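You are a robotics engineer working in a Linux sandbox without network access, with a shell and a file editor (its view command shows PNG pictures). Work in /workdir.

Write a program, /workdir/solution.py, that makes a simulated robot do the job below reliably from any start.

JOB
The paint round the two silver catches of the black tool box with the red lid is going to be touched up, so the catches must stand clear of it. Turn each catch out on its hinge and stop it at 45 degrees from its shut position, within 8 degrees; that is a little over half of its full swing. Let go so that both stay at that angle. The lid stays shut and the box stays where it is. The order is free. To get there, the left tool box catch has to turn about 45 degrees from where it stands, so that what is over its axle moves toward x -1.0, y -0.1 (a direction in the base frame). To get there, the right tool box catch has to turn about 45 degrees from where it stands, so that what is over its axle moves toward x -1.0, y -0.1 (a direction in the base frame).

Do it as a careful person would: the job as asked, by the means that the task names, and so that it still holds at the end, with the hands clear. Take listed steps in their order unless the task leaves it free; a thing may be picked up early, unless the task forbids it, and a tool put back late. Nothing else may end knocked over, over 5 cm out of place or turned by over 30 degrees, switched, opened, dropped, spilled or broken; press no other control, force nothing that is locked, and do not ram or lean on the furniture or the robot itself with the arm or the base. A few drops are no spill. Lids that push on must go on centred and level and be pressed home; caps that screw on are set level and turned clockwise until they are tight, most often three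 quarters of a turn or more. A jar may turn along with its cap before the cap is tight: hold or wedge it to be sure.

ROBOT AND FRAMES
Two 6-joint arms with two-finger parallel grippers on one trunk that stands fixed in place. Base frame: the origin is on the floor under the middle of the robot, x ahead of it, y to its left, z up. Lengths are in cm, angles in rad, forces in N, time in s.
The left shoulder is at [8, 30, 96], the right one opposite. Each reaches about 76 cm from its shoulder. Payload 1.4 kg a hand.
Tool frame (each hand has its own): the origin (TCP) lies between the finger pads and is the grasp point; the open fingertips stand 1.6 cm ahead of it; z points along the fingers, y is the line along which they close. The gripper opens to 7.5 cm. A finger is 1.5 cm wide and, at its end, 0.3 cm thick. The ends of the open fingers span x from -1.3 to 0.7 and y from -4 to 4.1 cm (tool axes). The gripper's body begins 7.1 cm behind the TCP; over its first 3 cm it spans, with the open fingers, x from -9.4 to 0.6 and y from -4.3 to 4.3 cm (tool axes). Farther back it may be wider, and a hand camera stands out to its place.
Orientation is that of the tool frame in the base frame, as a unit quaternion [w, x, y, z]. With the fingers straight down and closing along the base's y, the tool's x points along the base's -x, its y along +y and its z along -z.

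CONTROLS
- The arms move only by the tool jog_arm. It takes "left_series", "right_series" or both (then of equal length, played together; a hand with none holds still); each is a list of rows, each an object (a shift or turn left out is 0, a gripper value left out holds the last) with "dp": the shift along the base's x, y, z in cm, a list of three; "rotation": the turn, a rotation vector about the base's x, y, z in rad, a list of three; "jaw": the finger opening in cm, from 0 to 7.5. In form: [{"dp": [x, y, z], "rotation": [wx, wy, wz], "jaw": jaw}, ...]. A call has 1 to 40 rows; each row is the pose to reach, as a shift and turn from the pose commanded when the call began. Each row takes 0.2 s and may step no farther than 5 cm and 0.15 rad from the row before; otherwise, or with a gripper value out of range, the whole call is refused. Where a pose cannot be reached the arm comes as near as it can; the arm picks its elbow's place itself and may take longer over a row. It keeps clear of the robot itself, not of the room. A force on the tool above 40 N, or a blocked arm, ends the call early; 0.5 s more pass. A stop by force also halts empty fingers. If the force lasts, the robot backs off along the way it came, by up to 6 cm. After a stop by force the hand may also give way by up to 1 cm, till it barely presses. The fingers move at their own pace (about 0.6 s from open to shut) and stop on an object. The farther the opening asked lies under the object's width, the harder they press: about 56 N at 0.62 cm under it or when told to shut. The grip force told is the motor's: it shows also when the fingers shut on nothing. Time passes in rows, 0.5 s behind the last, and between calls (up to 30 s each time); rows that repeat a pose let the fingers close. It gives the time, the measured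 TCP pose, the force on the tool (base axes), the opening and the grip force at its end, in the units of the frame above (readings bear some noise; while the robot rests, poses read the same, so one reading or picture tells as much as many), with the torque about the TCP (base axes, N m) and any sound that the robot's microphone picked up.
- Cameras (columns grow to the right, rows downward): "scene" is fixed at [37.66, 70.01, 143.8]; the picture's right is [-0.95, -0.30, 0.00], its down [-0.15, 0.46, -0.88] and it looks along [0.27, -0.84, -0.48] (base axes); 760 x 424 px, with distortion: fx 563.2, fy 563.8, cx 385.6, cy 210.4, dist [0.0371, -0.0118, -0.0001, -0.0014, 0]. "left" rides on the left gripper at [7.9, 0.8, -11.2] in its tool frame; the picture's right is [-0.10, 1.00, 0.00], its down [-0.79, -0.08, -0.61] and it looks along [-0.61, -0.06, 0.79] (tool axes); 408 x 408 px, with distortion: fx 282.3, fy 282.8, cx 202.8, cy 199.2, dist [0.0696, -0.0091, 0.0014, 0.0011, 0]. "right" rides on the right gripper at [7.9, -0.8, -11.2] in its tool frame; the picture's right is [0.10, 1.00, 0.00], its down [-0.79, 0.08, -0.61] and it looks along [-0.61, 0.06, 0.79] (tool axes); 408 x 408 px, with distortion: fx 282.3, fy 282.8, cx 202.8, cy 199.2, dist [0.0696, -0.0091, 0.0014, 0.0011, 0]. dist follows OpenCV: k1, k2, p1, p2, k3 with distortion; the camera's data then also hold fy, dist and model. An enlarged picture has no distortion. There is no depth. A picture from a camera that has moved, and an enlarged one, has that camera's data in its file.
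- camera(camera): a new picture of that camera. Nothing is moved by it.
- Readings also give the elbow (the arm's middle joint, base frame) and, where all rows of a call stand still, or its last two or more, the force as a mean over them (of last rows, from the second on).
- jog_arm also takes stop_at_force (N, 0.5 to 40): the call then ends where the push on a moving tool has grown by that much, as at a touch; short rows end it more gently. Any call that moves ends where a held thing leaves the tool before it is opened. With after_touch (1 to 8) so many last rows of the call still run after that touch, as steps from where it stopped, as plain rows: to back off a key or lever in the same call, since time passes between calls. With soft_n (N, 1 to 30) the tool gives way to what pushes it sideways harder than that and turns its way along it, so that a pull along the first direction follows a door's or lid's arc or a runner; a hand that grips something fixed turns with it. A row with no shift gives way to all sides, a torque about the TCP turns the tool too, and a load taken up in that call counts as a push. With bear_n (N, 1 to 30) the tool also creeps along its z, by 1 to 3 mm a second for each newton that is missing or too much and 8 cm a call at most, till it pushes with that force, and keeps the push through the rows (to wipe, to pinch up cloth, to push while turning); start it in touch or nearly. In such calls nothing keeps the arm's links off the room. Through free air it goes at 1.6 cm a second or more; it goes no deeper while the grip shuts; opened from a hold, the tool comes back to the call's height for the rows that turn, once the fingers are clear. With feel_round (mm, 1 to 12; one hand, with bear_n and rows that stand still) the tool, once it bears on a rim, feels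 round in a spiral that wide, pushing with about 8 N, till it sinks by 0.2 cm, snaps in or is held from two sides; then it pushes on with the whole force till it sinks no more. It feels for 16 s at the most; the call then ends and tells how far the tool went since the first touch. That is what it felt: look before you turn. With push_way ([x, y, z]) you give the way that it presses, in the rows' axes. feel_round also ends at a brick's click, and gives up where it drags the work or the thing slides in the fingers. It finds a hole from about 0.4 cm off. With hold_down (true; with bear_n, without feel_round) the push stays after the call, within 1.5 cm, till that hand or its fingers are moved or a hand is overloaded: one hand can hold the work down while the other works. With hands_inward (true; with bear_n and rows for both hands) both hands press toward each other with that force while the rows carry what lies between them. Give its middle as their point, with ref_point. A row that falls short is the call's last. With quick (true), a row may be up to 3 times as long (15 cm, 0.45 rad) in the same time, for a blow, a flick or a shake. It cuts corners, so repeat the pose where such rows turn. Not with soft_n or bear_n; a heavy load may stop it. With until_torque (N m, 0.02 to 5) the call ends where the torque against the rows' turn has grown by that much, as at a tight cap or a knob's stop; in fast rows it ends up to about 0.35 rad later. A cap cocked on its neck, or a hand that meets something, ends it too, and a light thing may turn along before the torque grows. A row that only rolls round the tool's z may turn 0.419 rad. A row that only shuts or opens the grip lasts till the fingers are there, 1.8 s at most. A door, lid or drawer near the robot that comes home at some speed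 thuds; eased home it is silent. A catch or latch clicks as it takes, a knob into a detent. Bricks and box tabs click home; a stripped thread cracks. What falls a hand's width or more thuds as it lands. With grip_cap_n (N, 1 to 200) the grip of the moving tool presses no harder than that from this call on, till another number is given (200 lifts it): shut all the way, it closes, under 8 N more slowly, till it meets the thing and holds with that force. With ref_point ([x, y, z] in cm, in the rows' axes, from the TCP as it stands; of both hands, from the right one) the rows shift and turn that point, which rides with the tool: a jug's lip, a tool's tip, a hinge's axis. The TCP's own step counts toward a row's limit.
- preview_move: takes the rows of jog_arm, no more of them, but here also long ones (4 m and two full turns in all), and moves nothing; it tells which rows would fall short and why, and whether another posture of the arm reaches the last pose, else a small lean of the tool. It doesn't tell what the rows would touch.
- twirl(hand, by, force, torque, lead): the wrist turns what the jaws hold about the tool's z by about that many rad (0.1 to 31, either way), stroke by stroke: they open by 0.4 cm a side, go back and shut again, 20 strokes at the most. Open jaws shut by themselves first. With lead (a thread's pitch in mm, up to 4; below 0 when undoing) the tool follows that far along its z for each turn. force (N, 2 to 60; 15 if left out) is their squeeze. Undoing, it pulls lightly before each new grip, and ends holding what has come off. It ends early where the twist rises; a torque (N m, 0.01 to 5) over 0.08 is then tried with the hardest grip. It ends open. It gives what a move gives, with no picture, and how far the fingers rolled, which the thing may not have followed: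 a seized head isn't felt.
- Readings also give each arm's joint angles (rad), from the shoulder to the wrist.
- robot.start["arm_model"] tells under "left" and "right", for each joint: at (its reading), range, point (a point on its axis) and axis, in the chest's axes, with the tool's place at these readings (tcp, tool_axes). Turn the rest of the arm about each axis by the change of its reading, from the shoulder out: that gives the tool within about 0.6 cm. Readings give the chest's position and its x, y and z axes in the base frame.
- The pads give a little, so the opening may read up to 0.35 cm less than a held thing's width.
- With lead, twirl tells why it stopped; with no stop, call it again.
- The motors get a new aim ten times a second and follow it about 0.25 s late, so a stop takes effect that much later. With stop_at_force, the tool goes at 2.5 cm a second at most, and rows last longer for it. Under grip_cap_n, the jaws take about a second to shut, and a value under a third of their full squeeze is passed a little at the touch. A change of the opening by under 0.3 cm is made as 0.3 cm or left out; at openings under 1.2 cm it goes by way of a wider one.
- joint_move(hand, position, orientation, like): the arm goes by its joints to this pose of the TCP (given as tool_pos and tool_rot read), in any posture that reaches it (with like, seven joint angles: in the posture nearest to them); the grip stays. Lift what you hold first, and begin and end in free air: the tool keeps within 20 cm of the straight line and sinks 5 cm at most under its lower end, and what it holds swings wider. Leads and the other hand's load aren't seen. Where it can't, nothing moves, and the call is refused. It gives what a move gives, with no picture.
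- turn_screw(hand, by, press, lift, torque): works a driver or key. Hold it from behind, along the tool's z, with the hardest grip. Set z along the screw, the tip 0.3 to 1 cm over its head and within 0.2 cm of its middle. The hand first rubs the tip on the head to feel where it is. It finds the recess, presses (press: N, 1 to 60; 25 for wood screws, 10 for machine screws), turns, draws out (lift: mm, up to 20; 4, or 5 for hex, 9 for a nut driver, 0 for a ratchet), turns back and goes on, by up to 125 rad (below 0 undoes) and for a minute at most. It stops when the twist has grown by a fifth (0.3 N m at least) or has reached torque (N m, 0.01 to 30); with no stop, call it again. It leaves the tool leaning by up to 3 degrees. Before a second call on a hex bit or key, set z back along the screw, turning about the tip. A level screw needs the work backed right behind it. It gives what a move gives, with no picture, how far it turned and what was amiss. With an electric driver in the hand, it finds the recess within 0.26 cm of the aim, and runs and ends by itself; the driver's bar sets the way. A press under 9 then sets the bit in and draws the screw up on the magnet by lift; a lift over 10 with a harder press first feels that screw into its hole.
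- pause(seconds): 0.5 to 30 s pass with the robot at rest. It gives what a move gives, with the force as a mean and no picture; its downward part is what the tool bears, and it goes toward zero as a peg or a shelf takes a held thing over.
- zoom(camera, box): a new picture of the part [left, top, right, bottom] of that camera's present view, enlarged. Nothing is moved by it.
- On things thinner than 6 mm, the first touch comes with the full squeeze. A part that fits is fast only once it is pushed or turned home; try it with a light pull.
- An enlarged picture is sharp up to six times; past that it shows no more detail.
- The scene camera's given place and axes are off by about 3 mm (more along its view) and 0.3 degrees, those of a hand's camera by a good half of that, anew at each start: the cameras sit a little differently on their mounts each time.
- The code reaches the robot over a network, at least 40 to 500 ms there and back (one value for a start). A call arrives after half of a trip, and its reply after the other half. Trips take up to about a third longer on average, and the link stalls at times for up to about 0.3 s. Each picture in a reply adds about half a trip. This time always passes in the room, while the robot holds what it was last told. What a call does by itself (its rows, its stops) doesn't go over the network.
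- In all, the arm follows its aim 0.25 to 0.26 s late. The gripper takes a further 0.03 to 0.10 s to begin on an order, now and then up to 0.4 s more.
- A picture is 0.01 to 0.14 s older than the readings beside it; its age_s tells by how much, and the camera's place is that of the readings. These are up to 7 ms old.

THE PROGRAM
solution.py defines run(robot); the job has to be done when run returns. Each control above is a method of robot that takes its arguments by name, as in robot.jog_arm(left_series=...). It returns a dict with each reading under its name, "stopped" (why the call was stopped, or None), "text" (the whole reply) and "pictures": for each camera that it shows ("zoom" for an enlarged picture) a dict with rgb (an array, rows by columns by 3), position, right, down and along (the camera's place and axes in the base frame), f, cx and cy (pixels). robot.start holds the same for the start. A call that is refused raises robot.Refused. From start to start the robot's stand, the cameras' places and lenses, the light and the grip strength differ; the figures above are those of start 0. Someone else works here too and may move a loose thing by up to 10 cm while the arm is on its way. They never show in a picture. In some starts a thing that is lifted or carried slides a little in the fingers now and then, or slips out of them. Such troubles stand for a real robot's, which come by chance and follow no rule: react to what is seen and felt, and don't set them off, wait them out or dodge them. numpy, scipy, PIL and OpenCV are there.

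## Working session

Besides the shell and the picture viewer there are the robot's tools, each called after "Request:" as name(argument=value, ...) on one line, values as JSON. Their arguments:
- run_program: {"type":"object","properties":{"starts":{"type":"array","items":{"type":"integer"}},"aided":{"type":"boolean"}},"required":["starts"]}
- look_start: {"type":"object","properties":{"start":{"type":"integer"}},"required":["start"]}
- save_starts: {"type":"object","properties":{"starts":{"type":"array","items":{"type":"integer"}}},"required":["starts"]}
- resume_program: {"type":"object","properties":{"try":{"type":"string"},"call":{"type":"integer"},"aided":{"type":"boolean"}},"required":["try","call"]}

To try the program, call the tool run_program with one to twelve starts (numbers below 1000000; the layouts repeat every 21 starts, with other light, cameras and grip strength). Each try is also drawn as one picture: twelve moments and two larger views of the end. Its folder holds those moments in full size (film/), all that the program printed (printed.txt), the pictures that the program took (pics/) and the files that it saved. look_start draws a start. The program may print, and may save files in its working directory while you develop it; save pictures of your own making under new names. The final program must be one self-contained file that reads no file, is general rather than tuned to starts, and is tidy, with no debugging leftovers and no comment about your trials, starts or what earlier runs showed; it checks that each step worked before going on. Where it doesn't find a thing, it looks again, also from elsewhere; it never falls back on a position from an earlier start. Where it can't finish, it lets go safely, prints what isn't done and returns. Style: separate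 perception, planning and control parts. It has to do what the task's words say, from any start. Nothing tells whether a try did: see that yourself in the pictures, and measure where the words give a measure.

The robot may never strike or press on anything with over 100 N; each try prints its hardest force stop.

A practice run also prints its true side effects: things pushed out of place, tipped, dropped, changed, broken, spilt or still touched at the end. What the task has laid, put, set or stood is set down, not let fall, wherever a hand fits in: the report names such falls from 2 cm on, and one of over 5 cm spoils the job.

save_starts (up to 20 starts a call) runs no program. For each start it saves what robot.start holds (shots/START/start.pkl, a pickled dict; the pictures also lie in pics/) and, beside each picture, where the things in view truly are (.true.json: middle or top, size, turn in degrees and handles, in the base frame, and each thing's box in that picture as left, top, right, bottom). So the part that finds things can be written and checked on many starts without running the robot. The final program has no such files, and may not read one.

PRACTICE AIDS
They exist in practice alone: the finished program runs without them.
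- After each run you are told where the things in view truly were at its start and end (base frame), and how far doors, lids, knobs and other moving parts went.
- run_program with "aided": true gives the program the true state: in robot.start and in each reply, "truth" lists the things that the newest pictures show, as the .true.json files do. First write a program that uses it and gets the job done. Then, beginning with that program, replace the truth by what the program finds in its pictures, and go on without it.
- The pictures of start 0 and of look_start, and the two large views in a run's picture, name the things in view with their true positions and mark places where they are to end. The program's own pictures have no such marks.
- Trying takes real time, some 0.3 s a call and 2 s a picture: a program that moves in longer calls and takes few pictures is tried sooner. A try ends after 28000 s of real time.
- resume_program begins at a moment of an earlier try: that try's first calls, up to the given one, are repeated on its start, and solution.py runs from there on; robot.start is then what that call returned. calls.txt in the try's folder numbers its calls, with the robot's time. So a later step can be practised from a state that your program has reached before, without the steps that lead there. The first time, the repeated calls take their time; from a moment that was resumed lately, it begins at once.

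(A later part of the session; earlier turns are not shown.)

Request:
run_program(starts=[0,1,3,5,6,9], aided=true)

```text
start 0: the program ran to its end; ended at 101 s after 61 calls; force stops 0; side effects: none; picture: runs/008_start0/film.png
truly, at the start (base frame, cm): left tool box catch middle [75.9, 18.2, 92.2], turned to 0.0 degrees (shut 0.0, open 80.0); right tool box catch middle [77.4, -3.8, 92.2], turned to 0.0 degrees (shut 0.0, open 80.0)
truly, at the end (base frame, cm): left tool box catch middle [73.7, 18.0, 90.9], turned to 47.3 degrees (shut 0.0, open 80.0); right tool box catch middle [75.3, -3.9, 90.9], turned to 47.8 degrees (shut 0.0, open 80.0)
truly, parts that move: left tool box catch turns from 0 (shut) to 80 (open) degrees: 0 at the start, 0 to 47.3 on the way, 47.3 at the end; right tool box catch turns from 0 (shut) to 80 (open) degrees: 0 at the start, 0 to 47.8 on the way, 47.8 at the end; tool box lid turns from 0 (shut) to 105 (open) degrees: -0 at the start, -0 to -0 on the way, -0 at the end
85] ang -0.3 TRUE 0.0 [[76.3, 18.2], [77.8, -3.7]] 0.78 0.91
jog right [ 2.16  0.31 -0.44] [77.46, -4.55, 94.15] F [-8.6, -3.3, 1.5] gap 7.49 0.0 q4 0.738 
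   LOOK right [ -1.27 -11.06   5.5 ] off [-0.68  0.55  0.51] [-0.1  -1.53 -1.66] ang -0.4 TRUE 0.0 [[76.3, 18.2], [77.8, -3.7]] 0.69 0.93
jog right [] [77.47, -4.42, 93.95] F [-2.0, -0.8, 1.3] gap 3.98 6.8 q4 0.728 
   LOOK right [ -1.23 -10.89   5.31] off [-0.65  0.59  0.51] [ 0.01 -1.43 -1.77] ang -0.3 TRUE 0.1 [[76.2, 18.2], [77.8, -3.8]] 0.75 0.91
jog right [-1.15 -0.08 -0.24] [76.73, -4.46, 93.94] F [15.2, 6.4, -0.2] gap 4.02 6.3 q4 0.848 
   LOOK right [ -1.93 -10.88   5.26] off [-0.58  0.53  0.54] [ 0.06 -1.36 -1.8 ] ang 7.1 TRUE 8.3 [[76.2, 18.2], [77.8, -3.8]] 0.81 0.95
jog right [-1.11 -0.08 -0.39] [75.53, -4.43, 93.67] F [8.1, 3.7, 0.8] gap 4.02 6.3 q4 0.981 
   LOOK right [ -3.1  -10.86   5.16] off [-0.58  0.49  0.65] [-0.12 -0.71 -1.79] ang 12.3 TRUE 21.1 [[76.2, 18.2], [77.8, -3.8]] 0.90 0.59
jog right [-1.07 -0.08 -0.49] [74.47, -4.48, 93.23] F [7.9, 3.0, 0.5] gap 4.02 6.5 q4 1.082 
   LOOK right [ -4.12 -10.87   4.75] off [-0.55  0.48  0.66] [ 0.02 -0.97 -1.9 ] ang 25.2 TRUE 33.4 [[76.2, 18.2], [77.8, -3.8]] 1.00 0.63
jog right [-0.93 -0.07 -0.72] [73.61, -4.55, 92.61] F [6.8, 3.6, 0.2] gap 4.02 7.3 q4 1.155 
   LOOK right [ -5.21 -10.88   4.11] off [-0.77  0.44  0.66] [-0.31  0.07 -1.2 ] ang 42.4 TRUE 44.7 [[76.2, 18.2], [77.8, -3.8]] 1.00 0.94
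jog right [-0.16 -0.01 -0.19] [73.42, -4.55, 92.42] F [7.4, 2.2, -0.4] gap 4.02 6.6 q4 1.171 
   LOOK right [ -5.4  -10.88   3.9 ] off [-0.76  0.45  0.65] [-0.3  -0.13 -1.23] ang 45.2 TRUE 47.7 [[76.2, 18.2], [77.8, -3.8]] 0.98 0.95
jog right [] [73.18, -4.91, 91.34] F [4.3, 2.0, -0.7] gap 7.49 0.1 q4 1.185 
jog right [-4.34 -0.31  1.  ] [68.92, -5.32, 91.47] F [5.4, 2.3, -1.9] gap 7.49 0.1 q4 1.482 
jog right [-6.08 -0.12  1.12] [62.72, -5.54, 92.54] F [1.4, -0.2, -2.7] gap 7.49 0.0 q4 1.569 
   LOOK right [-16.25 -11.38   3.9 ] off [-0.87  0.15  0.54] [-1.13 -2.02 -0.49] ang 44.6 TRUE 47.8 [[76.2, 18.2], [77.8, -3.8]] 0.98 0.82
jog right [ 6.21  0.82 -0.4 ] [68.61, -4.55, 93.29] F [-3.4, -1.9, 2.8] gap 7.49 0.0 q4 1.381 
   LOOK right [-10.2  -10.51   4.77] off [-0.88  0.52  0.53] [-0.53 -1.97 -1.23] ang 46.4 TRUE 47.8 [[76.2, 18.2], [77.8, -3.8]] 0.88 0.85
jog right [-29.04 -25.42  -5.09] [39.72, -30.14, 88.08] F [-1.0, -0.4, 0.0] gap 7.49 0.0 q4 1.649 
Done: the left catch stands at 44.2 degrees.
Done: the right catch stands at 45.5 degrees.

start 1: the program ran to its end; ended at 93 s after 60 calls; force stops 0; side effects: none; picture: runs/008_start1/film.png
truly, at the start (base frame, cm): left tool box catch middle [75.9, 13.2, 92.2], turned to 0.0 degrees (shut 0.0, open 80.0); right tool box catch middle [77.4, -8.8, 92.2], turned to 0.0 degrees (shut 0.0, open 80.0)
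truly, at the end (base frame, cm): left tool box catch middle [73.7, 13.1, 90.9], turned to 46.8 degrees (shut 0.0, open 80.0); right tool box catch middle [75.2, -8.9, 90.8], turned to 49.5 degrees (shut 0.0, open 80.0)
truly, parts that move: left tool box catch turns from 0 (shut) to 80 (open) degrees: 0 at the start, 0 to 46.8 on the way, 46.8 at the end; right tool box catch turns from 0 (shut) to 80 (open) degrees: 0 at the start, 0 to 49.5 on the way, 49.5 at the end; tool box lid turns from 0 (shut) to 105 (open) degrees: -0 at the start, -0 to -0 on the way, -0 at the end
0.73] [-1.38  0.73 -0.44] ang -0.3 TRUE 0.0 [[76.3, 13.2], [77.8, -8.7]] 0.84 0.97
jog right [ 2.15  0.26 -0.37] [76.6, -8.9, 95.14] F [-2.4, 0.0, 1.2] gap 7.5 0.1 q4 0.977 
   LOOK right [ -1.25 -10.99   5.65] off [-0.25 -0.29 -0.78] [-1.38  0.99 -0.36] ang -0.3 TRUE 0.0 [[76.3, 13.2], [77.8, -8.7]] 0.63 0.97
jog right [] [76.61, -8.9, 94.93] F [-4.5, -1.8, 1.1] gap 4.0 5.2 q4 0.972 
   LOOK right [ -1.21 -11.04   5.45] off [-0.24 -0.35 -0.77] [-1.27  1.01 -0.43] ang -0.5 TRUE 0.0 [[76.3, 13.2], [77.8, -8.7]] 0.70 0.95
jog right [-1.15 -0.08 -0.24] [75.8, -8.89, 94.77] F [8.4, 2.3, 0.2] gap 4.01 5.1 q4 1.066 
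   LOOK right [ -1.98 -11.04   5.3 ] off [-0.17 -0.4  -0.77] [-1.24  1.13 -0.54] ang 7.6 TRUE 8.7 [[76.3, 13.2], [77.8, -8.7]] 0.85 0.91
jog right [-1.11 -0.07 -0.4 ] [74.7, -8.93, 94.32] F [7.2, 2.1, 0.6] gap 4.0 5.2 q4 1.164 
   LOOK right [ -3.01 -11.03   4.92] off [-0.12 -0.45 -0.69] [-1.12  1.04 -0.74] ang 17.1 TRUE 21.0 [[76.3, 13.2], [77.8, -8.7]] 0.90 0.83
jog right [-1.02 -0.07 -0.58] [73.75, -8.97, 93.7] F [7.2, 3.6, -1.1] gap 4.01 5.1 q4 1.243 
   LOOK right [ -3.94 -11.02   4.4 ] off [-0.08 -0.44 -0.6 ] [-1.2   1.48 -0.78] ang 22.0 TRUE 32.7 [[76.3, 13.2], [77.8, -8.7]] 1.00 0.88
jog right [-0.97 -0.06 -0.66] [72.79, -9.0, 92.8] F [6.6, 2.3, -0.2] gap 4.01 5.7 q4 1.312 
   LOOK right [ -5.14 -11.03   3.43] off [-0.32 -0.49 -0.65] [-1.5   2.06 -0.09] ang 42.6 TRUE 46.4 [[76.3, 13.2], [77.8, -8.7]] 1.00 0.97
jog right [-0.15 -0.01 -0.18] [72.6, -9.0, 92.54] F [6.2, 2.1, 0.3] gap 4.01 5.3 q4 1.325 
   LOOK right [ -5.34 -11.03   3.21] off [-0.35 -0.49 -0.64] [-1.54  2.17 -0.03] ang 45.6 TRUE 49.5 [[76.3, 13.2], [77.8, -8.7]] 1.00 0.91
jog right [] [72.61, -9.01, 92.52] F [0.3, -0.1, 0.0] gap 7.5 0.1 q4 1.325 
jog right [-4.57 -0.3   1.  ] [67.89, -9.44, 92.31] F [5.0, 1.6, -2.0] gap 7.5 0.0 q4 1.614 
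jog right [-5.84 -0.22  1.02] [62.13, -9.68, 93.94] F [5.3, 1.2, -1.8] gap 7.5 0.1 q4 1.74 
   LOOK right [-16.09 -11.19   4.53] off [-0.57 -0.69 -0.7 ] [-1.69  0.53  0.51] ang 46.4 TRUE 49.5 [[76.3, 13.2], [77.8, -8.7]] 0.98 0.85
jog right [ 6.06  0.59 -1.03] [67.52, -9.23, 93.39] F [-5.6, -1.7, 1.2] gap 7.5 0.0 q4 1.59 
   LOOK right [-10.58 -10.75   4.08] off [-0.46 -0.34 -0.6 ] [-1.61  1.03  0.15] ang 47.2 TRUE 49.5 [[76.3, 13.2], [77.8, -8.7]] 0.90 0.80
jog right [-27.74 -20.76  -4.91] [40.17, -30.06, 88.35] F [-4.6, -0.2, -0.4] gap 7.5 0.2 q4 1.625 
Done: the left catch stands at 44.9 degrees.
Done: the right catch stands at 46.8 degrees.

start 3: the program ran to its end; ended at 174 s after 121 calls; force stops 0; side effects: none; picture: runs/008_start3/film.png
truly, at the start (base frame, cm): left tool box catch middle [75.9, 18.2, 92.2], turned to 0.0 degrees (shut 0.0, open 80.0); right tool box catch middle [77.4, -3.8, 92.2], turned to 0.0 degrees (shut 0.0, open 80.0)
truly, at the end (base frame, cm): left tool box catch middle [74.6, 17.6, 90.8], turned to 48.5 degrees (shut 0.0, open 80.0); right tool box catch middle [79.4, -4.0, 92.2], turned to 0.0 degrees (shut 0.0, open 80.0)
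truly, parts that move: left tool box catch turns from 0 (shut) to 80 (open) degrees: 0 at the start, 0 to 48.5 on the way, 48.5 at the end; right tool box catch turns from 0 (shut) to 80 (open) degrees: 0 at the start, 0 to 0 on the way, 0 at the end; tool box lid turns from 0 (shut) to 105 (open) degrees: -0 at the start, -0 to -0 on the way, -0 at the end; right supply cupboard door turns from 0 (shut) to 108 (open) degrees: 0 at the start, 0 to 0 on the way, 0 at the end
 
   LOOK right [ -1.38 -11.     7.77] off [-2.64  0.28  4.  ] [ 0.8  -5.26 -2.35] ang 1.2 TRUE 0.0 [[77.0, 18.0], [79.6, -3.9]] 1.00 0.85
jog right [-0.13 -0.11 -2.28] [79.05, -4.01, 90.64] F [6.0, 3.4, -2.0] gap 7.5 0.1 q4 0.38 
   LOOK right [ -3.04 -11.27   6.27] off [-4.3  -0.12  2.62] [ 0.77 -5.6  -2.88] ang -0.7 TRUE 0.0 [[77.1, 17.9], [79.8, -3.9]] 0.59 0.91
jog right [ 1.69  0.29 -0.76] [79.18, -3.96, 90.97] F [-1.9, -1.0, 1.4] gap 7.5 0.0 q4 0.304 
   LOOK right [ -3.28 -11.34   3.37] off [-4.52 -0.19  0.56] [ 0.09 -2.48 -2.54] ang -0.3 TRUE 0.0 [[77.1, 17.9], [79.8, -3.9]] 0.81 0.68
right catch: the fingers did not come to rest beside the plate
jog right [-6.71 -0.47  1.  ] [72.37, -4.93, 92.26] F [-9.1, -4.7, 2.9] gap 7.5 0.1 q4 1.276 
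jog right [-5.92  0.42 -0.5 ] [66.14, -4.93, 88.54] F [-5.7, -3.6, -1.0] gap 7.5 0.0 q4 1.283 
   LOOK right [-16.31 -10.56  -1.24] off [-4.6   0.54 -1.59] [-0.85  0.04 -2.55] ang 2.8 TRUE 0.0 [[77.1, 17.9], [79.8, -3.9]] 0.94 0.99
jog right [6.32 0.   4.74] [72.68, -4.25, 95.48] F [-6.8, -2.5, 2.3] gap 7.5 0.1 q4 1.103 
   LOOK right [ -8.61 -10.22   7.69] off [-3.47  0.79  0.47] [ 0.33 -4.27 -3.26] ang 0.9 TRUE 0.0 [[77.1, 17.9], [79.8, -3.9]] 0.98 0.96
right catch: the catch is out of reach
jog right [-1.38 -0.1   1.  ] [71.57, -4.46, 94.66] F [7.3, 2.6, -1.7] gap 7.5 0.0 q4 1.192 
jog right [-6.17 -1.02 -2.81] [65.72, -5.75, 92.94] F [5.8, 1.9, -0.6] gap 7.5 0.0 q4 1.353 
   LOOK right [-15.34 -10.96   4.74] off [-3.16  1.1   0.07] [ 0.53 -4.76 -2.85] ang 0.7 TRUE 0.0 [[77.1, 17.9], [79.8, -3.9]] 0.97 1.00
jog right [ 5.33  0.33 -1.24] [70.28, -4.88, 92.56] F [-7.3, -2.8, 1.0] gap 7.5 0.1 q4 1.246 
   LOOK right [-10.93 -10.48   4.59] off [-3.34  1.05  0.29] [ 0.53 -4.78 -3.03] ang -0.7 TRUE 0.0 [[77.1, 17.9], [79.8, -3.9]] 0.86 0.97
right catch: the catch is out of reach
jog right [-5.02 -0.87 -0.59] [65.99, -6.15, 91.25] F [8.9, 3.8, -1.3] gap 7.5 0.0 q4 1.333 
   LOOK right [-15.33 -11.66   3.42] off [-3.35  0.8   0.48] [ 0.34 -3.18 -1.77] ang 2.9 TRUE 0.0 [[77.1, 17.9], [79.8, -3.9]] 0.97 1.00
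jog right [5.27 1.03 0.08] [70.68, -4.9, 92.12] F [-5.7, -3.0, 1.1] gap 7.5 0.0 q4 1.236 
   LOOK right [-10.51 -10.63   4.2 ] off [-3.33  0.95  0.36] [ 0.58 -4.56 -3.04] ang -0.6 TRUE 0.0 [[77.1, 17.9], [79.8, -3.9]] 0.92 0.99
jog right [-31.31 -25.06  -3.8 ] [39.91, -29.75, 88.28] F [-2.4, 0.2, 0.2] gap 7.5 0.0 q4 1.639 
Done: the left catch stands at 46.4 degrees.
NOT DONE: the right catch stands at 1.2 degrees.

start 5: the program ran to its end; ended at 130 s after 77 calls; force stops 0; side effects: none; picture: runs/008_start5/film.png
truly, at the start (base frame, cm): left tool box catch middle [70.9, 13.2, 92.2], turned to 0.0 degrees (shut 0.0, open 80.0); right tool box catch middle [72.4, -8.8, 92.2], turned to 0.0 degrees (shut 0.0, open 80.0)
truly, at the end (base frame, cm): left tool box catch middle [68.7, 13.0, 90.9], turned to 46.7 degrees (shut 0.0, open 80.0); right tool box catch middle [70.2, -9.0, 90.8], turned to 48.6 degrees (shut 0.0, open 80.0)
truly, parts that move: left tool box catch turns from 0 (shut) to 80 (open) degrees: 0 at the start, 0 to 46.7 on the way, 46.7 at the end; right tool box catch turns from 0 (shut) to 80 (open) degrees: 0 at the start, 0 to 48.6 on the way, 48.6 at the end; tool box lid turns from 0 (shut) to 105 (open) degrees: -0 at the start, -0 to -0 on the way, -0 at the end
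8] off [0.39 0.39 0.6 ] [ 1.26 -1.91 -1.54] ang -0.3 TRUE 0.0 [[71.2, 13.2], [72.8, -8.8]] 0.91 1.00
jog right [ 3.15  0.38 -0.53] [69.36, -9.51, 94.62] F [-0.7, -0.3, 0.3] gap 7.49 0.1 q4 1.52 
   LOOK right [ -3.71 -11.08   6.25] off [0.41 0.3  0.68] [ 1.22 -1.27 -1.06] ang -0.3 TRUE 0.0 [[71.2, 13.2], [72.8, -8.8]] 0.91 0.99
jog right [ 2.31  0.23 -0.4 ] [71.63, -9.26, 94.25] F [-6.4, -1.9, 2.2] gap 7.49 0.0 q4 1.372 
   LOOK right [ -1.44 -11.04   5.9 ] off [0.37 0.28 0.7 ] [ 1.13 -0.88 -0.92] ang -0.2 TRUE 0.0 [[71.2, 13.2], [72.8, -8.8]] 0.71 0.97
jog right [] [71.71, -9.14, 94.08] F [-3.4, -1.2, 1.7] gap 4.0 5.8 q4 1.368 
   LOOK right [ -1.32 -10.92   5.71] off [0.43 0.29 0.69] [ 1.22 -0.85 -0.92] ang -0.2 TRUE 0.1 [[71.2, 13.2], [72.8, -8.8]] 0.77 0.95
jog right [-1.2  -0.08 -0.25] [71.02, -9.12, 93.98] F [9.2, 3.5, 0.4] gap 4.0 6.7 q4 1.428 
   LOOK right [ -1.96 -10.94   5.6 ] off [0.5  0.23 0.7 ] [ 1.35 -0.76 -1.05] ang 6.6 TRUE 7.5 [[71.2, 13.2], [72.8, -8.8]] 0.82 0.95
jog right [-1.16 -0.08 -0.39] [69.99, -9.1, 93.59] F [6.9, 2.4, -0.1] gap 4.0 7.2 q4 1.492 
   LOOK right [ -2.9  -10.92   5.27] off [0.56 0.14 0.75] [ 1.43 -0.82 -1.25] ang 15.6 TRUE 18.7 [[71.2, 13.2], [72.8, -8.8]] 0.87 0.87
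jog right [-1.09 -0.07 -0.57] [68.86, -9.23, 92.89] F [6.3, 2.6, 0.2] gap 4.0 6.0 q4 1.562 
   LOOK right [ -4.   -10.9    4.67] off [0.59 0.2  0.82] [ 1.29 -0.31 -1.22] ang 23.1 TRUE 32.3 [[71.2, 13.2], [72.8, -8.8]] 1.00 0.93
jog right [-1.   -0.07 -0.71] [67.79, -9.26, 91.8] F [6.2, 2.0, -0.2] gap 4.0 5.8 q4 1.623 
   LOOK right [ -5.29 -10.92   3.5 ] off [0.39 0.16 0.76] [ 1.01  0.14 -0.57] ang 45.6 TRUE 48.5 [[71.2, 13.2], [72.8, -8.8]] 0.97 0.97
jog right [] [67.8, -9.26, 91.78] F [0.4, -0.6, 0.3] gap 7.49 0.0 q4 1.623 
jog right [-4.7  -0.31  1.  ] [63.0, -9.95, 91.92] F [2.6, 0.9, -0.5] gap 7.49 0.0 q4 1.873 
jog right [-5.88 -0.11  0.4 ] [57.14, -9.99, 93.04] F [3.7, 2.4, -1.6] gap 7.49 0.0 q4 1.96 
   LOOK right [-15.99 -10.93   4.52] off [0.35 0.17 0.51] [ 0.8  -1.41 -0.59] ang 45.9 TRUE 48.6 [[71.2, 13.2], [72.8, -8.8]] 0.96 0.82
jog right [ 5.98  0.32 -1.02] [62.53, -9.69, 92.45] F [-3.7, -2.0, 1.9] gap 7.49 0.1 q4 1.845 
   LOOK right [-10.61 -10.82   4.11] off [0.33 0.31 0.72] [ 0.99 -0.98 -0.56] ang 46.6 TRUE 48.6 [[71.2, 13.2], [72.8, -8.8]] 0.89 0.92
jog right [-22.92 -20.59  -4.07] [39.97, -30.44, 88.2] F [-3.2, -0.1, -0.3] gap 7.49 0.1 q4 1.63 
Done: the left catch stands at 43.7 degrees.
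Done: the right catch stands at 46.3 degrees.

start 6: the program ran to its end; ended at 104 s after 59 calls; force stops 0; side effects: none; picture: runs/008_start6/film.png
truly, at the start (base frame, cm): left tool box catch middle [75.9, 18.2, 92.2], turned to 0.0 degrees (shut 0.0, open 80.0); right tool box catch middle [77.4, -3.8, 92.2], turned to 0.0 degrees (shut 0.0, open 80.0)
truly, at the end (base frame, cm): left tool box catch middle [73.7, 18.0, 90.9], turned to 47.5 degrees (shut 0.0, open 80.0); right tool box catch middle [75.2, -3.9, 90.7], turned to 51.0 degrees (shut 0.0, open 80.0)
truly, parts that move: left tool box catch turns from 0 (shut) to 80 (open) degrees: 0 at the start, 0 to 47.5 on the way, 47.5 at the end; right tool box catch turns from 0 (shut) to 80 (open) degrees: 0 at the start, 0 to 51 on the way, 51 at the end; tool box lid turns from 0 (shut) to 105 (open) degrees: -0 at the start, -0 to -0 on the way, -0 at the end
 -1.29] ang -0.5 TRUE 0.0 [[76.3, 18.2], [77.8, -3.8]] 0.92 0.97
jog right [3.43 0.26 0.03] [74.74, -4.25, 94.16] F [-8.4, -2.2, 2.4] gap 7.49 0.0 q4 1.03 
   LOOK right [ -3.42 -11.2    5.93] off [-0.86  0.27  0.37] [ 1.25 -0.92 -1.04] ang -0.5 TRUE 0.0 [[76.3, 18.2], [77.8, -3.8]] 0.72 0.97
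jog right [ 2.04  0.29 -0.37] [76.79, -3.94, 93.99] F [-8.4, -3.1, 1.2] gap 7.49 0.0 q4 0.78 
   LOOK right [ -1.33 -10.97   5.72] off [-0.85  0.27  0.36] [ 1.2  -0.83 -1.01] ang -0.6 TRUE 0.0 [[76.3, 18.2], [77.8, -3.8]] 0.64 0.95
jog right [] [76.91, -4.1, 93.91] F [-8.1, -3.0, 1.9] gap 4.03 5.7 q4 0.773 
   LOOK right [ -1.23 -11.21   5.64] off [-0.82  0.2   0.33] [ 1.25 -0.78 -1.02] ang -0.5 TRUE -0.0 [[76.3, 18.2], [77.8, -3.7]] 0.67 0.95
jog right [-1.15 -0.08 -0.24] [76.08, -4.08, 93.73] F [8.5, 3.5, -0.9] gap 4.03 6.9 q4 0.887 
   LOOK right [ -1.96 -11.22   5.49] off [-0.74  0.14  0.36] [ 1.34 -0.68 -1.15] ang 7.7 TRUE 8.7 [[76.3, 18.2], [77.8, -3.7]] 0.77 0.98
jog right [-1.1  -0.08 -0.4 ] [75.01, -4.05, 93.31] F [7.9, 3.4, -0.1] gap 4.03 6.5 q4 1.002 
   LOOK right [ -2.94 -11.22   5.17] off [-0.63  0.05  0.5 ] [ 1.34 -0.48 -1.37] ang 13.4 TRUE 20.6 [[76.3, 18.2], [77.8, -3.7]] 0.87 0.67
jog right [-1.06 -0.07 -0.51] [73.84, -4.14, 92.49] F [5.8, 2.1, 0.3] gap 4.03 6.8 q4 1.105 
   LOOK right [ -4.13 -11.21   4.4 ] off [-0.69  0.06  0.52] [ 1.2  -0.17 -1.19] ang 25.0 TRUE 34.9 [[76.3, 18.2], [77.8, -3.7]] 1.00 0.61
jog right [-0.93 -0.06 -0.71] [72.82, -4.21, 91.35] F [7.9, 2.8, 0.4] gap 4.03 6.9 q4 1.185 
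   LOOK right [ -5.36 -11.22   3.22] off [-0.88  0.02  0.52] [ 0.88  0.71 -0.59] ang 47.0 TRUE 51.0 [[76.3, 18.2], [77.8, -3.7]] 1.00 0.88
jog right [] [72.83, -4.21, 91.33] F [-0.8, -0.4, -0.1] gap 7.49 0.0 q4 1.185 
jog right [-4.67 -0.32  1.  ] [68.11, -4.8, 91.35] F [1.4, -0.1, -1.6] gap 7.49 0.0 q4 1.508 
jog right [-5.95  0.09  0.85] [62.15, -4.71, 92.41] F [7.6, 4.6, -2.8] gap 7.49 0.2 q4 1.587 
   LOOK right [-16.02 -11.07   3.88] off [-0.86 -0.09  0.14] [ 0.55 -1.44 -0.46] ang 47.8 TRUE 51.0 [[76.3, 18.2], [77.8, -3.7]] 0.99 0.81
jog right [ 6.    0.49 -0.38] [67.62, -4.08, 92.78] F [-5.4, -2.6, 0.9] gap 7.49 0.1 q4 1.415 
   LOOK right [-10.59 -10.54   4.53] off [-0.97  0.25  0.38] [ 0.89 -0.92 -0.57] ang 48.8 TRUE 51.0 [[76.3, 18.2], [77.8, -3.7]] 0.96 0.82
jog right [-27.97 -25.85  -4.42] [40.03, -29.94, 88.47] F [-4.2, 1.2, -0.4] gap 7.49 0.1 q4 1.634 
Done: the left catch stands at 44.6 degrees.
Done: the right catch stands at 48.3 degrees.

start 9: the program ran to its end; ended at 116 s after 81 calls; force stops 0; side effects: none; picture: runs/008_start9/film.png
truly, at the start (base frame, cm): left tool box catch middle [75.9, 18.2, 92.2], turned to 0.0 degrees (shut 0.0, open 80.0); right tool box catch middle [77.4, -3.8, 92.2], turned to 0.0 degrees (shut 0.0, open 80.0)
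truly, at the end (base frame, cm): left tool box catch middle [73.7, 18.0, 90.8], turned to 50.2 degrees (shut 0.0, open 80.0); right tool box catch middle [75.3, -3.9, 90.9], turned to 47.6 degrees (shut 0.0, open 80.0)
truly, parts that move: left tool box catch turns from 0 (shut) to 80 (open) degrees: 0 at the start, 0 to 50.2 on the way, 50.2 at the end; right tool box catch turns from 0 (shut) to 80 (open) degrees: 0 at the start, 0 to 50 on the way, 47.6 at the end; tool box lid turns from 0 (shut) to 105 (open) degrees: -0 at the start, -0 to -0 on the way, -0 at the end
4 TRUE 50.0 [[76.3, 18.2], [77.8, -3.7]] 0.94 0.88
jog right [5.87 0.68 0.58] [68.39, -4.03, 93.21] F [-5.3, -2.9, 1.0] gap 7.47 0.2 q4 1.34 
   LOOK right [-10.53 -10.45   5.27] off [-0.93 -0.24  1.16] [ 3.88 -3.8   1.25] ang 50.0 TRUE 50.0 [[76.3, 18.2], [77.8, -3.7]] 0.79 0.92
attitude [1. 0. 0.]
jog right [-0.41 -0.58 -2.14] [68.38, -4.54, 91.84] F [0.6, 0.9, 1.2] gap 7.47 0.0 q4 1.408 
   LOOK right [-10.43 -11.09   4.12] off [-0.79 -0.37  1.35] [ 3.81 -3.26  1.08] ang 49.5 TRUE 50.0 [[76.3, 18.2], [77.8, -3.7]] 0.81 0.93
jog right [ 2.76  0.28 -0.95] [70.94, -4.29, 90.59] F [-10.4, -4.6, 4.0] gap 7.47 0.1 q4 1.234 
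   LOOK right [ -7.89 -10.89   3.04] off [-0.81 -0.23  1.52] [ 3.79 -2.45  0.82] ang 48.6 TRUE 50.0 [[76.3, 18.2], [77.8, -3.7]] 0.90 1.00
jog right [2.48 0.06 0.21] [73.35, -4.27, 90.87] F [-7.1, -2.8, 2.3] gap 7.47 0.1 q4 1.054 
   LOOK right [ -5.49 -11.04   3.29] off [-0.83 -0.26  1.54] [ 3.75 -2.01  0.83] ang 48.3 TRUE 50.0 [[76.3, 18.2], [77.8, -3.7]] 0.89 1.00
jog right [] [73.4, -4.23, 90.71] F [-8.2, -3.3, 1.4] gap 4.0 5.7 q4 1.047 
   LOOK right [ -5.48 -11.03   3.09] off [-0.85 -0.24  1.47] [ 3.64 -2.37  0.98] ang 48.6 TRUE 50.0 [[76.2, 18.2], [77.8, -3.7]] 0.90 1.00
jog right [0.21 0.01 0.28] [73.49, -4.23, 90.8] F [-8.9, -4.1, 1.5] gap 4.0 5.8 q4 1.037 
   LOOK right [ -5.42 -11.02   3.17] off [-0.9  -0.23  1.48] [ 3.59 -2.42  0.92] ang 47.3 TRUE 48.8 [[76.3, 18.2], [77.8, -3.7]] 0.90 0.98
jog right [0.14 0.01 0.18] [73.56, -4.26, 90.89] F [-9.1, -4.0, 1.0] gap 4.0 6.1 q4 1.028 
   LOOK right [ -5.34 -11.02   3.28] off [-0.89 -0.25  1.49] [ 3.62 -2.25  0.93] ang 46.0 TRUE 47.6 [[76.3, 18.2], [77.8, -3.7]] 0.90 0.98
jog right [] [73.68, -4.21, 91.19] F [-7.5, -2.5, 2.3] gap 7.49 0.1 q4 1.018 
jog right [-4.72 -0.33  1.  ] [69.23, -4.98, 90.65] F [4.1, 1.5, -1.9] gap 7.49 0.0 q4 1.372 
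jog right [-6.26 -0.01  0.98] [63.15, -4.9, 92.08] F [4.7, 2.2, -2.1] gap 7.49 0.0 q4 1.471 
   LOOK right [-15.49 -11.1    3.93] off [-0.6  -0.38  0.95] [ 3.72 -3.37  0.21] ang 45.7 TRUE 47.6 [[76.3, 18.2], [77.8, -3.7]] 0.86 0.86
jog right [ 5.47  0.48 -0.43] [67.99, -4.17, 92.29] F [-5.3, -2.4, 1.3] gap 7.49 0.0 q4 1.353 
   LOOK right [-10.76 -10.47   4.51] off [-0.75 -0.13  1.35] [ 3.77 -2.8   0.65] ang 46.3 TRUE 47.6 [[76.3, 18.2], [77.8, -3.7]] 0.90 0.88
jog right [-28.61 -25.86  -3.79] [39.75, -30.18, 88.5] F [-0.4, 1.1, -0.1] gap 7.49 0.0 q4 1.632 
Done: the left catch stands at 47.8 degrees.
Done: the right catch stands at 46.0 degrees.
```

```bash
cd /workdir && ls && wc -l dev/*.py && cat dev/part1.py
```

```text
dev
pics
runs
shots
solution.py
start0
   37 dev/ba.py
   33 dev/debug.py
   64 dev/exp2.py
   63 dev/exp3.py
   39 dev/explore1.py
   93 dev/fit0.py
   30 dev/fit1.py
   51 dev/fit2.py
   14 dev/mont.py
  372 dev/part1.py
  301 dev/part2.py
   17 dev/t_dbg.py
   17 dev/t_hand0.py
   10 dev/t_log.py
    9 dev/t_scene.py
   15 dev/util.py
 1165 total
"""Turn both catches of the tool box out to 45 degrees.

The scene camera finds the box. Each hand then steers itself to its catch by its own camera, pinches
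the top of the plate by its sides, draws it along its arc, lets go and measures the angle it stays at.

Lengths are in cm, angles in rad. The box frame has its origin on the catches' hinge line, midway
between them, with x into the box, y to the left and z up.
"""
import itertools
from dataclasses import dataclass

import cv2
import numpy as np
from scipy.ndimage import gaussian_filter1d, map_coordinates
from scipy.optimize import minimize
from scipy.spatial.transform import Rotation

SIDES = ("left", "right")
BOX = "box"


# ----------------------------------------------------------------------------------------------
# Geometry and the shape of the box
# ----------------------------------------------------------------------------------------------

def turn(vector):
    """Rotation matrix of a rotation vector."""
    return Rotation.from_rotvec(vector).as_matrix()


def turn_vector(matrix):
    return Rotation.from_matrix(matrix).as_rotvec()


def swing(angle):
    """Rotation of a catch that stands out by this angle."""
    return turn([0.0, -angle, 0.0])


def unit(vectors):
    return vectors / np.linalg.norm(vectors, axis=-1, keepdims=True)


@dataclass(frozen=True)
class Pose:
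    rot: np.ndarray
    pos: np.ndarray

    def __matmul__(self, other):
        return Pose(self.rot @ other.rot, self.apply(other.pos))

    def apply(self, points):
        return points @ self.rot.T + self.pos

    def inverse(self):
        return Pose(self.rot.T, -self.pos @ self.rot)


RED, BLACK, SILVER, ROOM = range(4)
CATCH_Y = {"left": 11.0, "right": -11.0}
PLATE_WIDTH, PLATE_FRONT, PLATE_BACK, PLATE_TOP = 4.0, -0.73, -0.5, 5.9
SEAM_Z = 3.55
FULL_SWING = np.radians(80)


@dataclass(frozen=True)
class Block:
    """A cuboid with rounded edges; those on the seam between lid and body are square."""
    colour: int
    low: tuple
    high: tuple
    radius: float = 0.08
    spacing: float = 0.25
    part: str = BOX

    def rotation(self, angles):
        return np.eye(3) if self.part == BOX else swing(angles[self.part])


def catch_blocks(side):
    """Plate, hook, the ledge of the lid under the hook, and the hinge block."""
    y, half = CATCH_Y[side], PLATE_WIDTH / 2
    return [Block(SILVER, (PLATE_FRONT, y - half, 0.0), (PLATE_BACK, y + half, PLATE_TOP), part=side),
            Block(SILVER, (PLATE_BACK, y - half, 4.5), (0.75, y + half, 5.0), part=side),
            Block(RED, (-0.2, y - 2.4, SEAM_Z), (1.0, y + 2.4, 4.45)),
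            Block(BLACK, (-0.2, y - 2.4, 0.05), (1.0, y + 2.4, 0.72))]


LID = Block(RED, (1.0, -19.95, SEAM_Z), (21.0, 19.95, 8.7), radius=1.0, spacing=0.5)
BODY = Block(BLACK, (1.0, -19.95, -9.0), (21.0, 19.95, SEAM_Z), radius=1.0, spacing=0.5)
LID_TAB = Block(RED, (-0.2, -3.5, SEAM_Z), (1.0, 3.5, 4.45))
BLOCKS = [LID, BODY, LID_TAB] + catch_blocks("left") + catch_blocks("right")


def corners(low, high):
    return np.array(list(itertools.product(*zip(low, high))), float)


def silhouette(block, eye):
    """Points on a block's outline as seen from the eye: place, outward normal and tangent."""
    for axis, (a, b) in enumerate(((1, 2), (0, 2), (0, 1))):
        start, end = block.low[axis] + block.radius, block.high[axis] - block.radius
        count = int((end - start) / block.spacing)
        for sign_a, sign_b in itertools.product((-1, 1), repeat=2):
            core = np.zeros(3)
            core[a] = block.high[a] if sign_a > 0 else block.low[a]
            core[b] = block.high[b] if sign_b > 0 else block.low[b]
            radius = 0.0 if core[2] == SEAM_Z else block.radius
            core[[a, b]] -= radius * np.array([sign_a, sign_b])
            facing_a, facing_b = (eye - core)[a] * sign_a, (eye - core)[b] * sign_b
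            if count < 2 or facing_a * facing_b >= 0:
                continue
            normal = np.zeros(3)
            normal[[a, b]] = unit(np.array([sign_a * abs(facing_b), sign_b * abs(facing_a)]))
            for share in (np.arange(count) + 0.5) / count:
                core[axis] = start + share * (end - start)
                yield core + radius * normal, normal, np.eye(3)[axis]


def first_hit(eye, points, angles, owners):
    """Distance and colour of the first block, other than its owner, on the ray to each point."""
    distance, colour = np.full(len(points), np.inf), np.full(len(points), ROOM)
    for index, block in enumerate(BLOCKS):
        rot = block.rotation(angles)
        rays = unit(points - eye) @ rot + 1e-12
        bounds = (np.array([block.low, block.high]) - eye @ rot)[:, None] / rays
        enter, leave = bounds.min(0).max(1), bounds.max(0).min(1)
        hit = (0 < enter) & (enter < leave) & (enter < distance) & (owners != index)
        distance[hit], colour[hit] = enter[hit], block.colour
    return distance, colour


# ----------------------------------------------------------------------------------------------
# Perception
# ----------------------------------------------------------------------------------------------

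REDNESS, RED_SHARE, BRIGHTNESS = range(3)
MIN_CONTRAST = 3.0


class View:
    """An undistorted picture, with the camera's pose in the base frame as the robot reports it."""

    def __init__(self, picture):
        self.focal = np.array([picture["f"], picture.get("fy", picture["f"])], float)
        self.centre = np.array([picture["cx"], picture["cy"]], float)
        axes = np.array([picture["right"], picture["down"], picture["along"]], float).T
        self.camera = Pose(turn(turn_vector(axes)), np.array(picture["position"], float))
        rgb = np.asarray(picture["rgb"], np.float32)
        filled = np.ones(rgb.shape[:2], np.uint8)
        if picture.get("dist") is not None:
            matrix = np.diag([*self.focal, 1.0])
            matrix[:2, 2] = self.centre
            rgb, filled = (cv2.undistort(image, matrix, np.array(picture["dist"], float)) for image in (rgb, filled))
        self.rgb = cv2.GaussianBlur(rgb, (0, 0), 0.7)
        red, green = self.rgb[..., 0], self.rgb[..., 1]
        self.channels = np.array([red - green, 150 * (red - green) / (red + green + 10), green])
        self.clear = cv2.erode(filled, np.ones((11, 11), np.uint8), borderValue=0)

    def project(self, points, camera):
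        local = (points - camera.pos) @ camera.rot
        return local[:, :2] / np.maximum(local[:, 2:], 0.1) * self.focal + self.centre

    def paint_hull(self, image, points, camera, value):
        pixels = np.clip(self.project(points, camera), -5000, 5000)
        cv2.fillConvexPoly(image, cv2.convexHull(np.round(pixels * 16).astype(np.int32)), value, shift=4)

    def mask_gripper(self, tool, gap):
        """Leave out the part of a hand camera's picture that its own gripper covers."""
        self.paint_hull(self.clear, tool.apply(corners((-10, -10, -7.0), (0.2, 10, -5.2))), self.camera, 0)
        for sign in (-1, 1):
            inner = gap / 2 - 0.3
            tip = corners((-0.8, inner, 1.5), (0.8, inner + 0.9, 1.8))
            root = corners((-6.5, inner, -5.8), (1.0, inner + 2.9, -5.2))
            self.paint_hull(self.clear, tool.apply(np.vstack([tip, root]) * [1, sign, 1]), self.camera, 0)

    def is_clear(self, pixels):
        return map_coordinates(self.clear, pixels.T[::-1], order=0) > 0


class Outline:
    """The colour edges that the box should show to a camera, given its pose in the box frame."""

    def __init__(self, view, camera, angles):
        eye, samples, owners = camera.pos, [], []
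        for index, block in enumerate(BLOCKS):
            rot = block.rotation(angles)
            own = np.array(list(silhouette(block, eye @ rot))).reshape(-1, 3, 3) @ rot.T
            samples.append(own)
            owners += [index] * len(own)
        points, normals, tangents = np.concatenate(samples).transpose(1, 0, 2)
        owners = np.array(owners)
        inside = np.array([block.colour for block in BLOCKS])[owners]
        distance = np.linalg.norm(points - eye, axis=1)
        one_pixel = normals * (distance / view.focal[0])[:, None]
        cover_inside, _ = first_hit(eye, points - one_pixel, angles, owners)
        cover_outside, outside = first_hit(eye, points + 1.5 * one_pixel, angles, owners)
        _, farther_outside = first_hit(eye, points + 3 * one_pixel, angles, owners)
        keep = ((np.minimum(cover_inside, cover_outside) > distance - 0.2) & (outside != inside)
                & (outside == farther_outside) & ~((inside == SILVER) & (outside == ROOM))
                & ((points - eye) @ camera.rot[:, 2] > 0.5 * distance))
        inside, outside = inside[keep], outside[keep]

        self.view, self.points = view, points[keep]
        self.part = np.array([block.part for block in BLOCKS])[owners[keep]]
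        self.pixels = view.project(self.points, camera)
        self.along = unit(view.project(self.points + 0.01 * tangents[keep], camera) - self.pixels)
        outward = view.project(self.points + 0.01 * normals[keep], camera) - self.pixels
        across = self.along[:, ::-1] * [1, -1]
        across *= np.sign((across * outward).sum(1))[:, None]
        red, black, silver = ((inside == colour) | (outside == colour) for colour in (RED, BLACK, SILVER))
        self.channel = np.select([red & black, red], [RED_SHARE, REDNESS], BRIGHTNESS)
        self.either_way = silver & black  # a sheen can make the black paint the brighter one
        rises_outward = np.where(red, outside == RED, inside == BLACK)
        self.uphill = across * np.where(rises_outward, 1, -1)[:, None]
        self.visible = view.is_clear(self.pixels)

    def match(self, reach):
        """How far uphill of each point its edge is seen, within the reach, and whether it is seen."""
        steps = np.arange(-reach, reach + 0.25, 0.5)
        grid = (self.pixels[:, None, None] + self.uphill[:, None, None] * steps[:, None, None]
                + self.along[:, None, None] * np.array([-1.0, 0.0, 1.0])[:, None])
        channel = np.broadcast_to(self.channel[:, None, None], grid.shape[:-1])
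        profile = map_coordinates(self.view.channels, [channel, grid[..., 1], grid[..., 0]],
                                  order=1, mode="nearest").mean(2)
        slope = 2 * gaussian_filter1d(profile, 1.5, axis=1, order=1, mode="nearest")
        slope = np.where(self.either_way[:, None], np.maximum(slope, -0.7 * slope), slope)
        peak = np.clip((slope * np.exp(-0.5 * (steps / reach) ** 2)).argmax(1), 1, len(steps) - 2)
        before, at, after = (slope[np.arange(len(peak)), peak + k] for k in (-1, 0, 1))
        between = 0.5 * (before - after) / np.minimum(before - 2 * at + after, -1e-6)
        offset = steps[peak] + 0.5 * np.clip(between, -1, 1)
        clear = self.visible & self.view.is_clear(self.pixels + self.uphill * offset[:, None])
        return offset, clear & (at > MIN_CONTRAST)


@dataclass(frozen=True)
class Fit:
    """The camera's pose in the box frame, the catches' angles and how well the picture bears them out."""
    camera: Pose
    angles: dict
    support: dict

    def share(self, part):
        """The share of a part's outline that lies on seen edges; too short an outline counts as less."""
        matched, expected = self.support[part]
        return matched / max(expected, 40)


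def refine(view, camera, angles, free=(), reaches=(10, 7, 5, 3, 3, 2)):
    """Draw the outline onto the picture's edges by moving the camera and turning the free catches."""
    angles = dict(angles)
    damping = np.diag([1.0] * 3 + [400.0] * 3 + [50.0] * len(free))

    def moved(change):
        return Pose(turn(change[3:6]) @ camera.rot, camera.pos + change[:3])

    def shifts(outline, change):
        points = outline.points.copy()
        for side, angle in zip(free, change[6:]):
            points[outline.part == side] = points[outline.part == side] @ swing(angle).T
        return ((view.project(points, moved(change)) - outline.pixels) * outline.uphill).sum(1)

    for reach in reaches:
        outline = Outline(view, camera, angles)
        offset, seen = outline.match(reach)
        slopes = np.array([shifts(outline, 1e-4 * step) / 1e-4 for step in np.eye(len(damping))]).T
        change = np.zeros(len(damping))
        for scale in np.geomspace(reach, reach / 4, 5):
            weighted = slopes.T * (seen / (1 + ((offset - slopes @ change) / scale) ** 2))
            change = np.linalg.solve(weighted @ slopes + damping, weighted @ offset)
        camera = moved(change)
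        for side, angle in zip(free, change[6:]):
            angles[side] += angle

    outline = Outline(view, camera, angles)
    offset, seen = outline.match(3)
    matched = seen & (np.abs(offset) < 1.2)
    support = {part: (int(matched[outline.part == part].sum()), int(outline.visible[outline.part == part].sum()))
               for part in (BOX, *SIDES)}
    return Fit(camera, angles, support)


def align(view, camera, angles, span=60):
    """Turn the camera so that the outline falls roughly on the picture's edges, up to span pixels off."""
    smooth = [cv2.GaussianBlur(channel, (0, 0), 2.5) for channel in view.channels]
    gradient = np.array([np.dstack(np.gradient(channel)[::-1]) * view.clear[..., None] for channel in smooth])
    steps = np.arange(-span, span + 1, 3)
    shifts = np.array(list(itertools.product(steps, steps)))
    outline = Outline(view, camera, angles)
    best_score, best_camera = -1.0, camera
    for roll in np.radians(np.arange(-7.5, 8, 1.5)):
        rolled = Pose(camera.rot @ turn([0, 0, roll]), camera.pos)
        pixels = np.round(view.project(outline.points[::2], rolled)).astype(int) + shifts[:, None]
        columns, rows = np.clip(pixels, 0, np.array(view.clear.shape[::-1]) - 1).transpose(2, 0, 1)
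        rise = (gradient[outline.channel[::2], rows, columns] * outline.uphill[::2]).sum(2)
        scores = np.clip(rise, 0, 5).sum(1)
        if scores.max() > best_score:
            right, down = shifts[scores.argmax()] / view.focal
            best_score, best_camera = scores.max(), Pose(rolled.rot @ turn([down, -right, 0]), camera.pos)
    return best_camera


def likeliest_angle(view, camera, angles, side):
    """The angle within a catch's swing at which its outline lies best on the picture's edges."""
    def score(angle):
        outline = Outline(view, camera, {**angles, side: angle})
        offset, seen = outline.match(4)
        own = outline.visible & (outline.part == side)
        return (seen * np.exp(-0.5 * (offset / 2) ** 2))[own].sum() / (own.sum() + 10)

    return max(np.linspace(0, FULL_SWING, 33), key=score)


def track(view, camera, angles, side):
    """Fit the box and one catch's angle to a hand camera's picture, from a guess of both."""
    rough = refine(view, align(view, camera, angles), angles, free=(side,))
    other_start = {**angles, side: likeliest_angle(view, rough.camera, angles, side)}
    fits = [refine(view, rough.camera, start, free=(side,)) for start in (rough.angles, other_start)]
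    return max(fits, key=lambda fit: fit.share(BOX) + fit.share(side))


def red_patches(view):
    """Masks of the largest red patches of a picture, by several measures of what counts as red."""
    balanced = view.rgb / np.median(view.rgb, axis=(0, 1))
    red, green = balanced[..., 0], balanced[..., 1]
    for share in (0.2, 0.3, 0.12):
        mask = ((red - green > share * (red + green)) & (view.channels[REDNESS] > 15)).astype(np.uint8)
        mask = cv2.morphologyEx(mask & view.clear, cv2.MORPH_CLOSE, np.ones((7, 7), np.uint8))
        _, labels, stats, _ = cv2.connectedComponentsWithStats(mask)
        areas = stats[1:, cv2.CC_STAT_AREA]
        yield from (labels == index + 1 for index in np.argsort(-areas)[:3] if areas[index] > 300)


def cover_patch(view, patch):
    """The pose of a level box, facing the robot, whose lid covers a red patch best."""
    lid = corners(np.add(LID.low, [0.3, 0.3, 0.0]), np.subtract(LID.high, 0.3))
    middle = lid.mean(0)
    pixel = np.argwhere(patch).mean(0)[::-1]

    def box(guess):
        ray = np.append((pixel + 10 * guess[:2] - view.centre) / view.focal, 1.0)
        rot = turn([0, 0, guess[3]])
        return Pose(rot, view.camera.apply(ray * np.exp(guess[2])) - rot @ middle)

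    def mismatch(guess):
        drawn = np.zeros_like(view.clear)
        view.paint_hull(drawn, box(guess).apply(lid), view.camera, 1)
        drawn = (drawn & view.clear) > 0
        return 1 - np.count_nonzero(drawn & patch) / np.count_nonzero(drawn | patch)

    lid_area = np.ptp(lid[:, 0]) * np.ptp(lid[:, 1])
    depth = view.focal[0] * np.sqrt(0.7 * lid_area / patch.sum())
    results = []
    for yaw in (-0.6, 0.0, 0.6):
        guess = np.array([0.0, 0.0, np.log(depth), yaw])
        simplex = np.vstack([guess, guess + np.diag([1.0, 1.0, 0.2, 0.3])])
        results.append(minimize(mismatch, guess, method="Nelder-Mead",
                                options={"initial_simplex": simplex, "xatol": 0.01, "fatol": 0.001}))
    best = min(results, key=lambda result: result.fun).x
    best[3] = (best[3] + np.pi / 2) % np.pi - np.pi / 2
    return box(best)


def find_box(view, angles):
    """The box's pose in the base frame, set level, or None where the picture does not show it."""
    for patch in red_patches(view):
        camera = cover_patch(view, patch).inverse() @ view.camera
        fit = refine(view, camera, angles, reaches=(14, 10, 10, 7, 5, 3, 3, 2))
        box = view.camera @ fit.camera.inverse()
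        if fit.share(BOX) > 0.55 and box.rot[2, 2] > np.cos(np.radians(10)):
            return Pose(turn([0, 0, np.arctan2(-box.rot[0, 1], box.rot[1, 1])]), box.pos)
    return None
```

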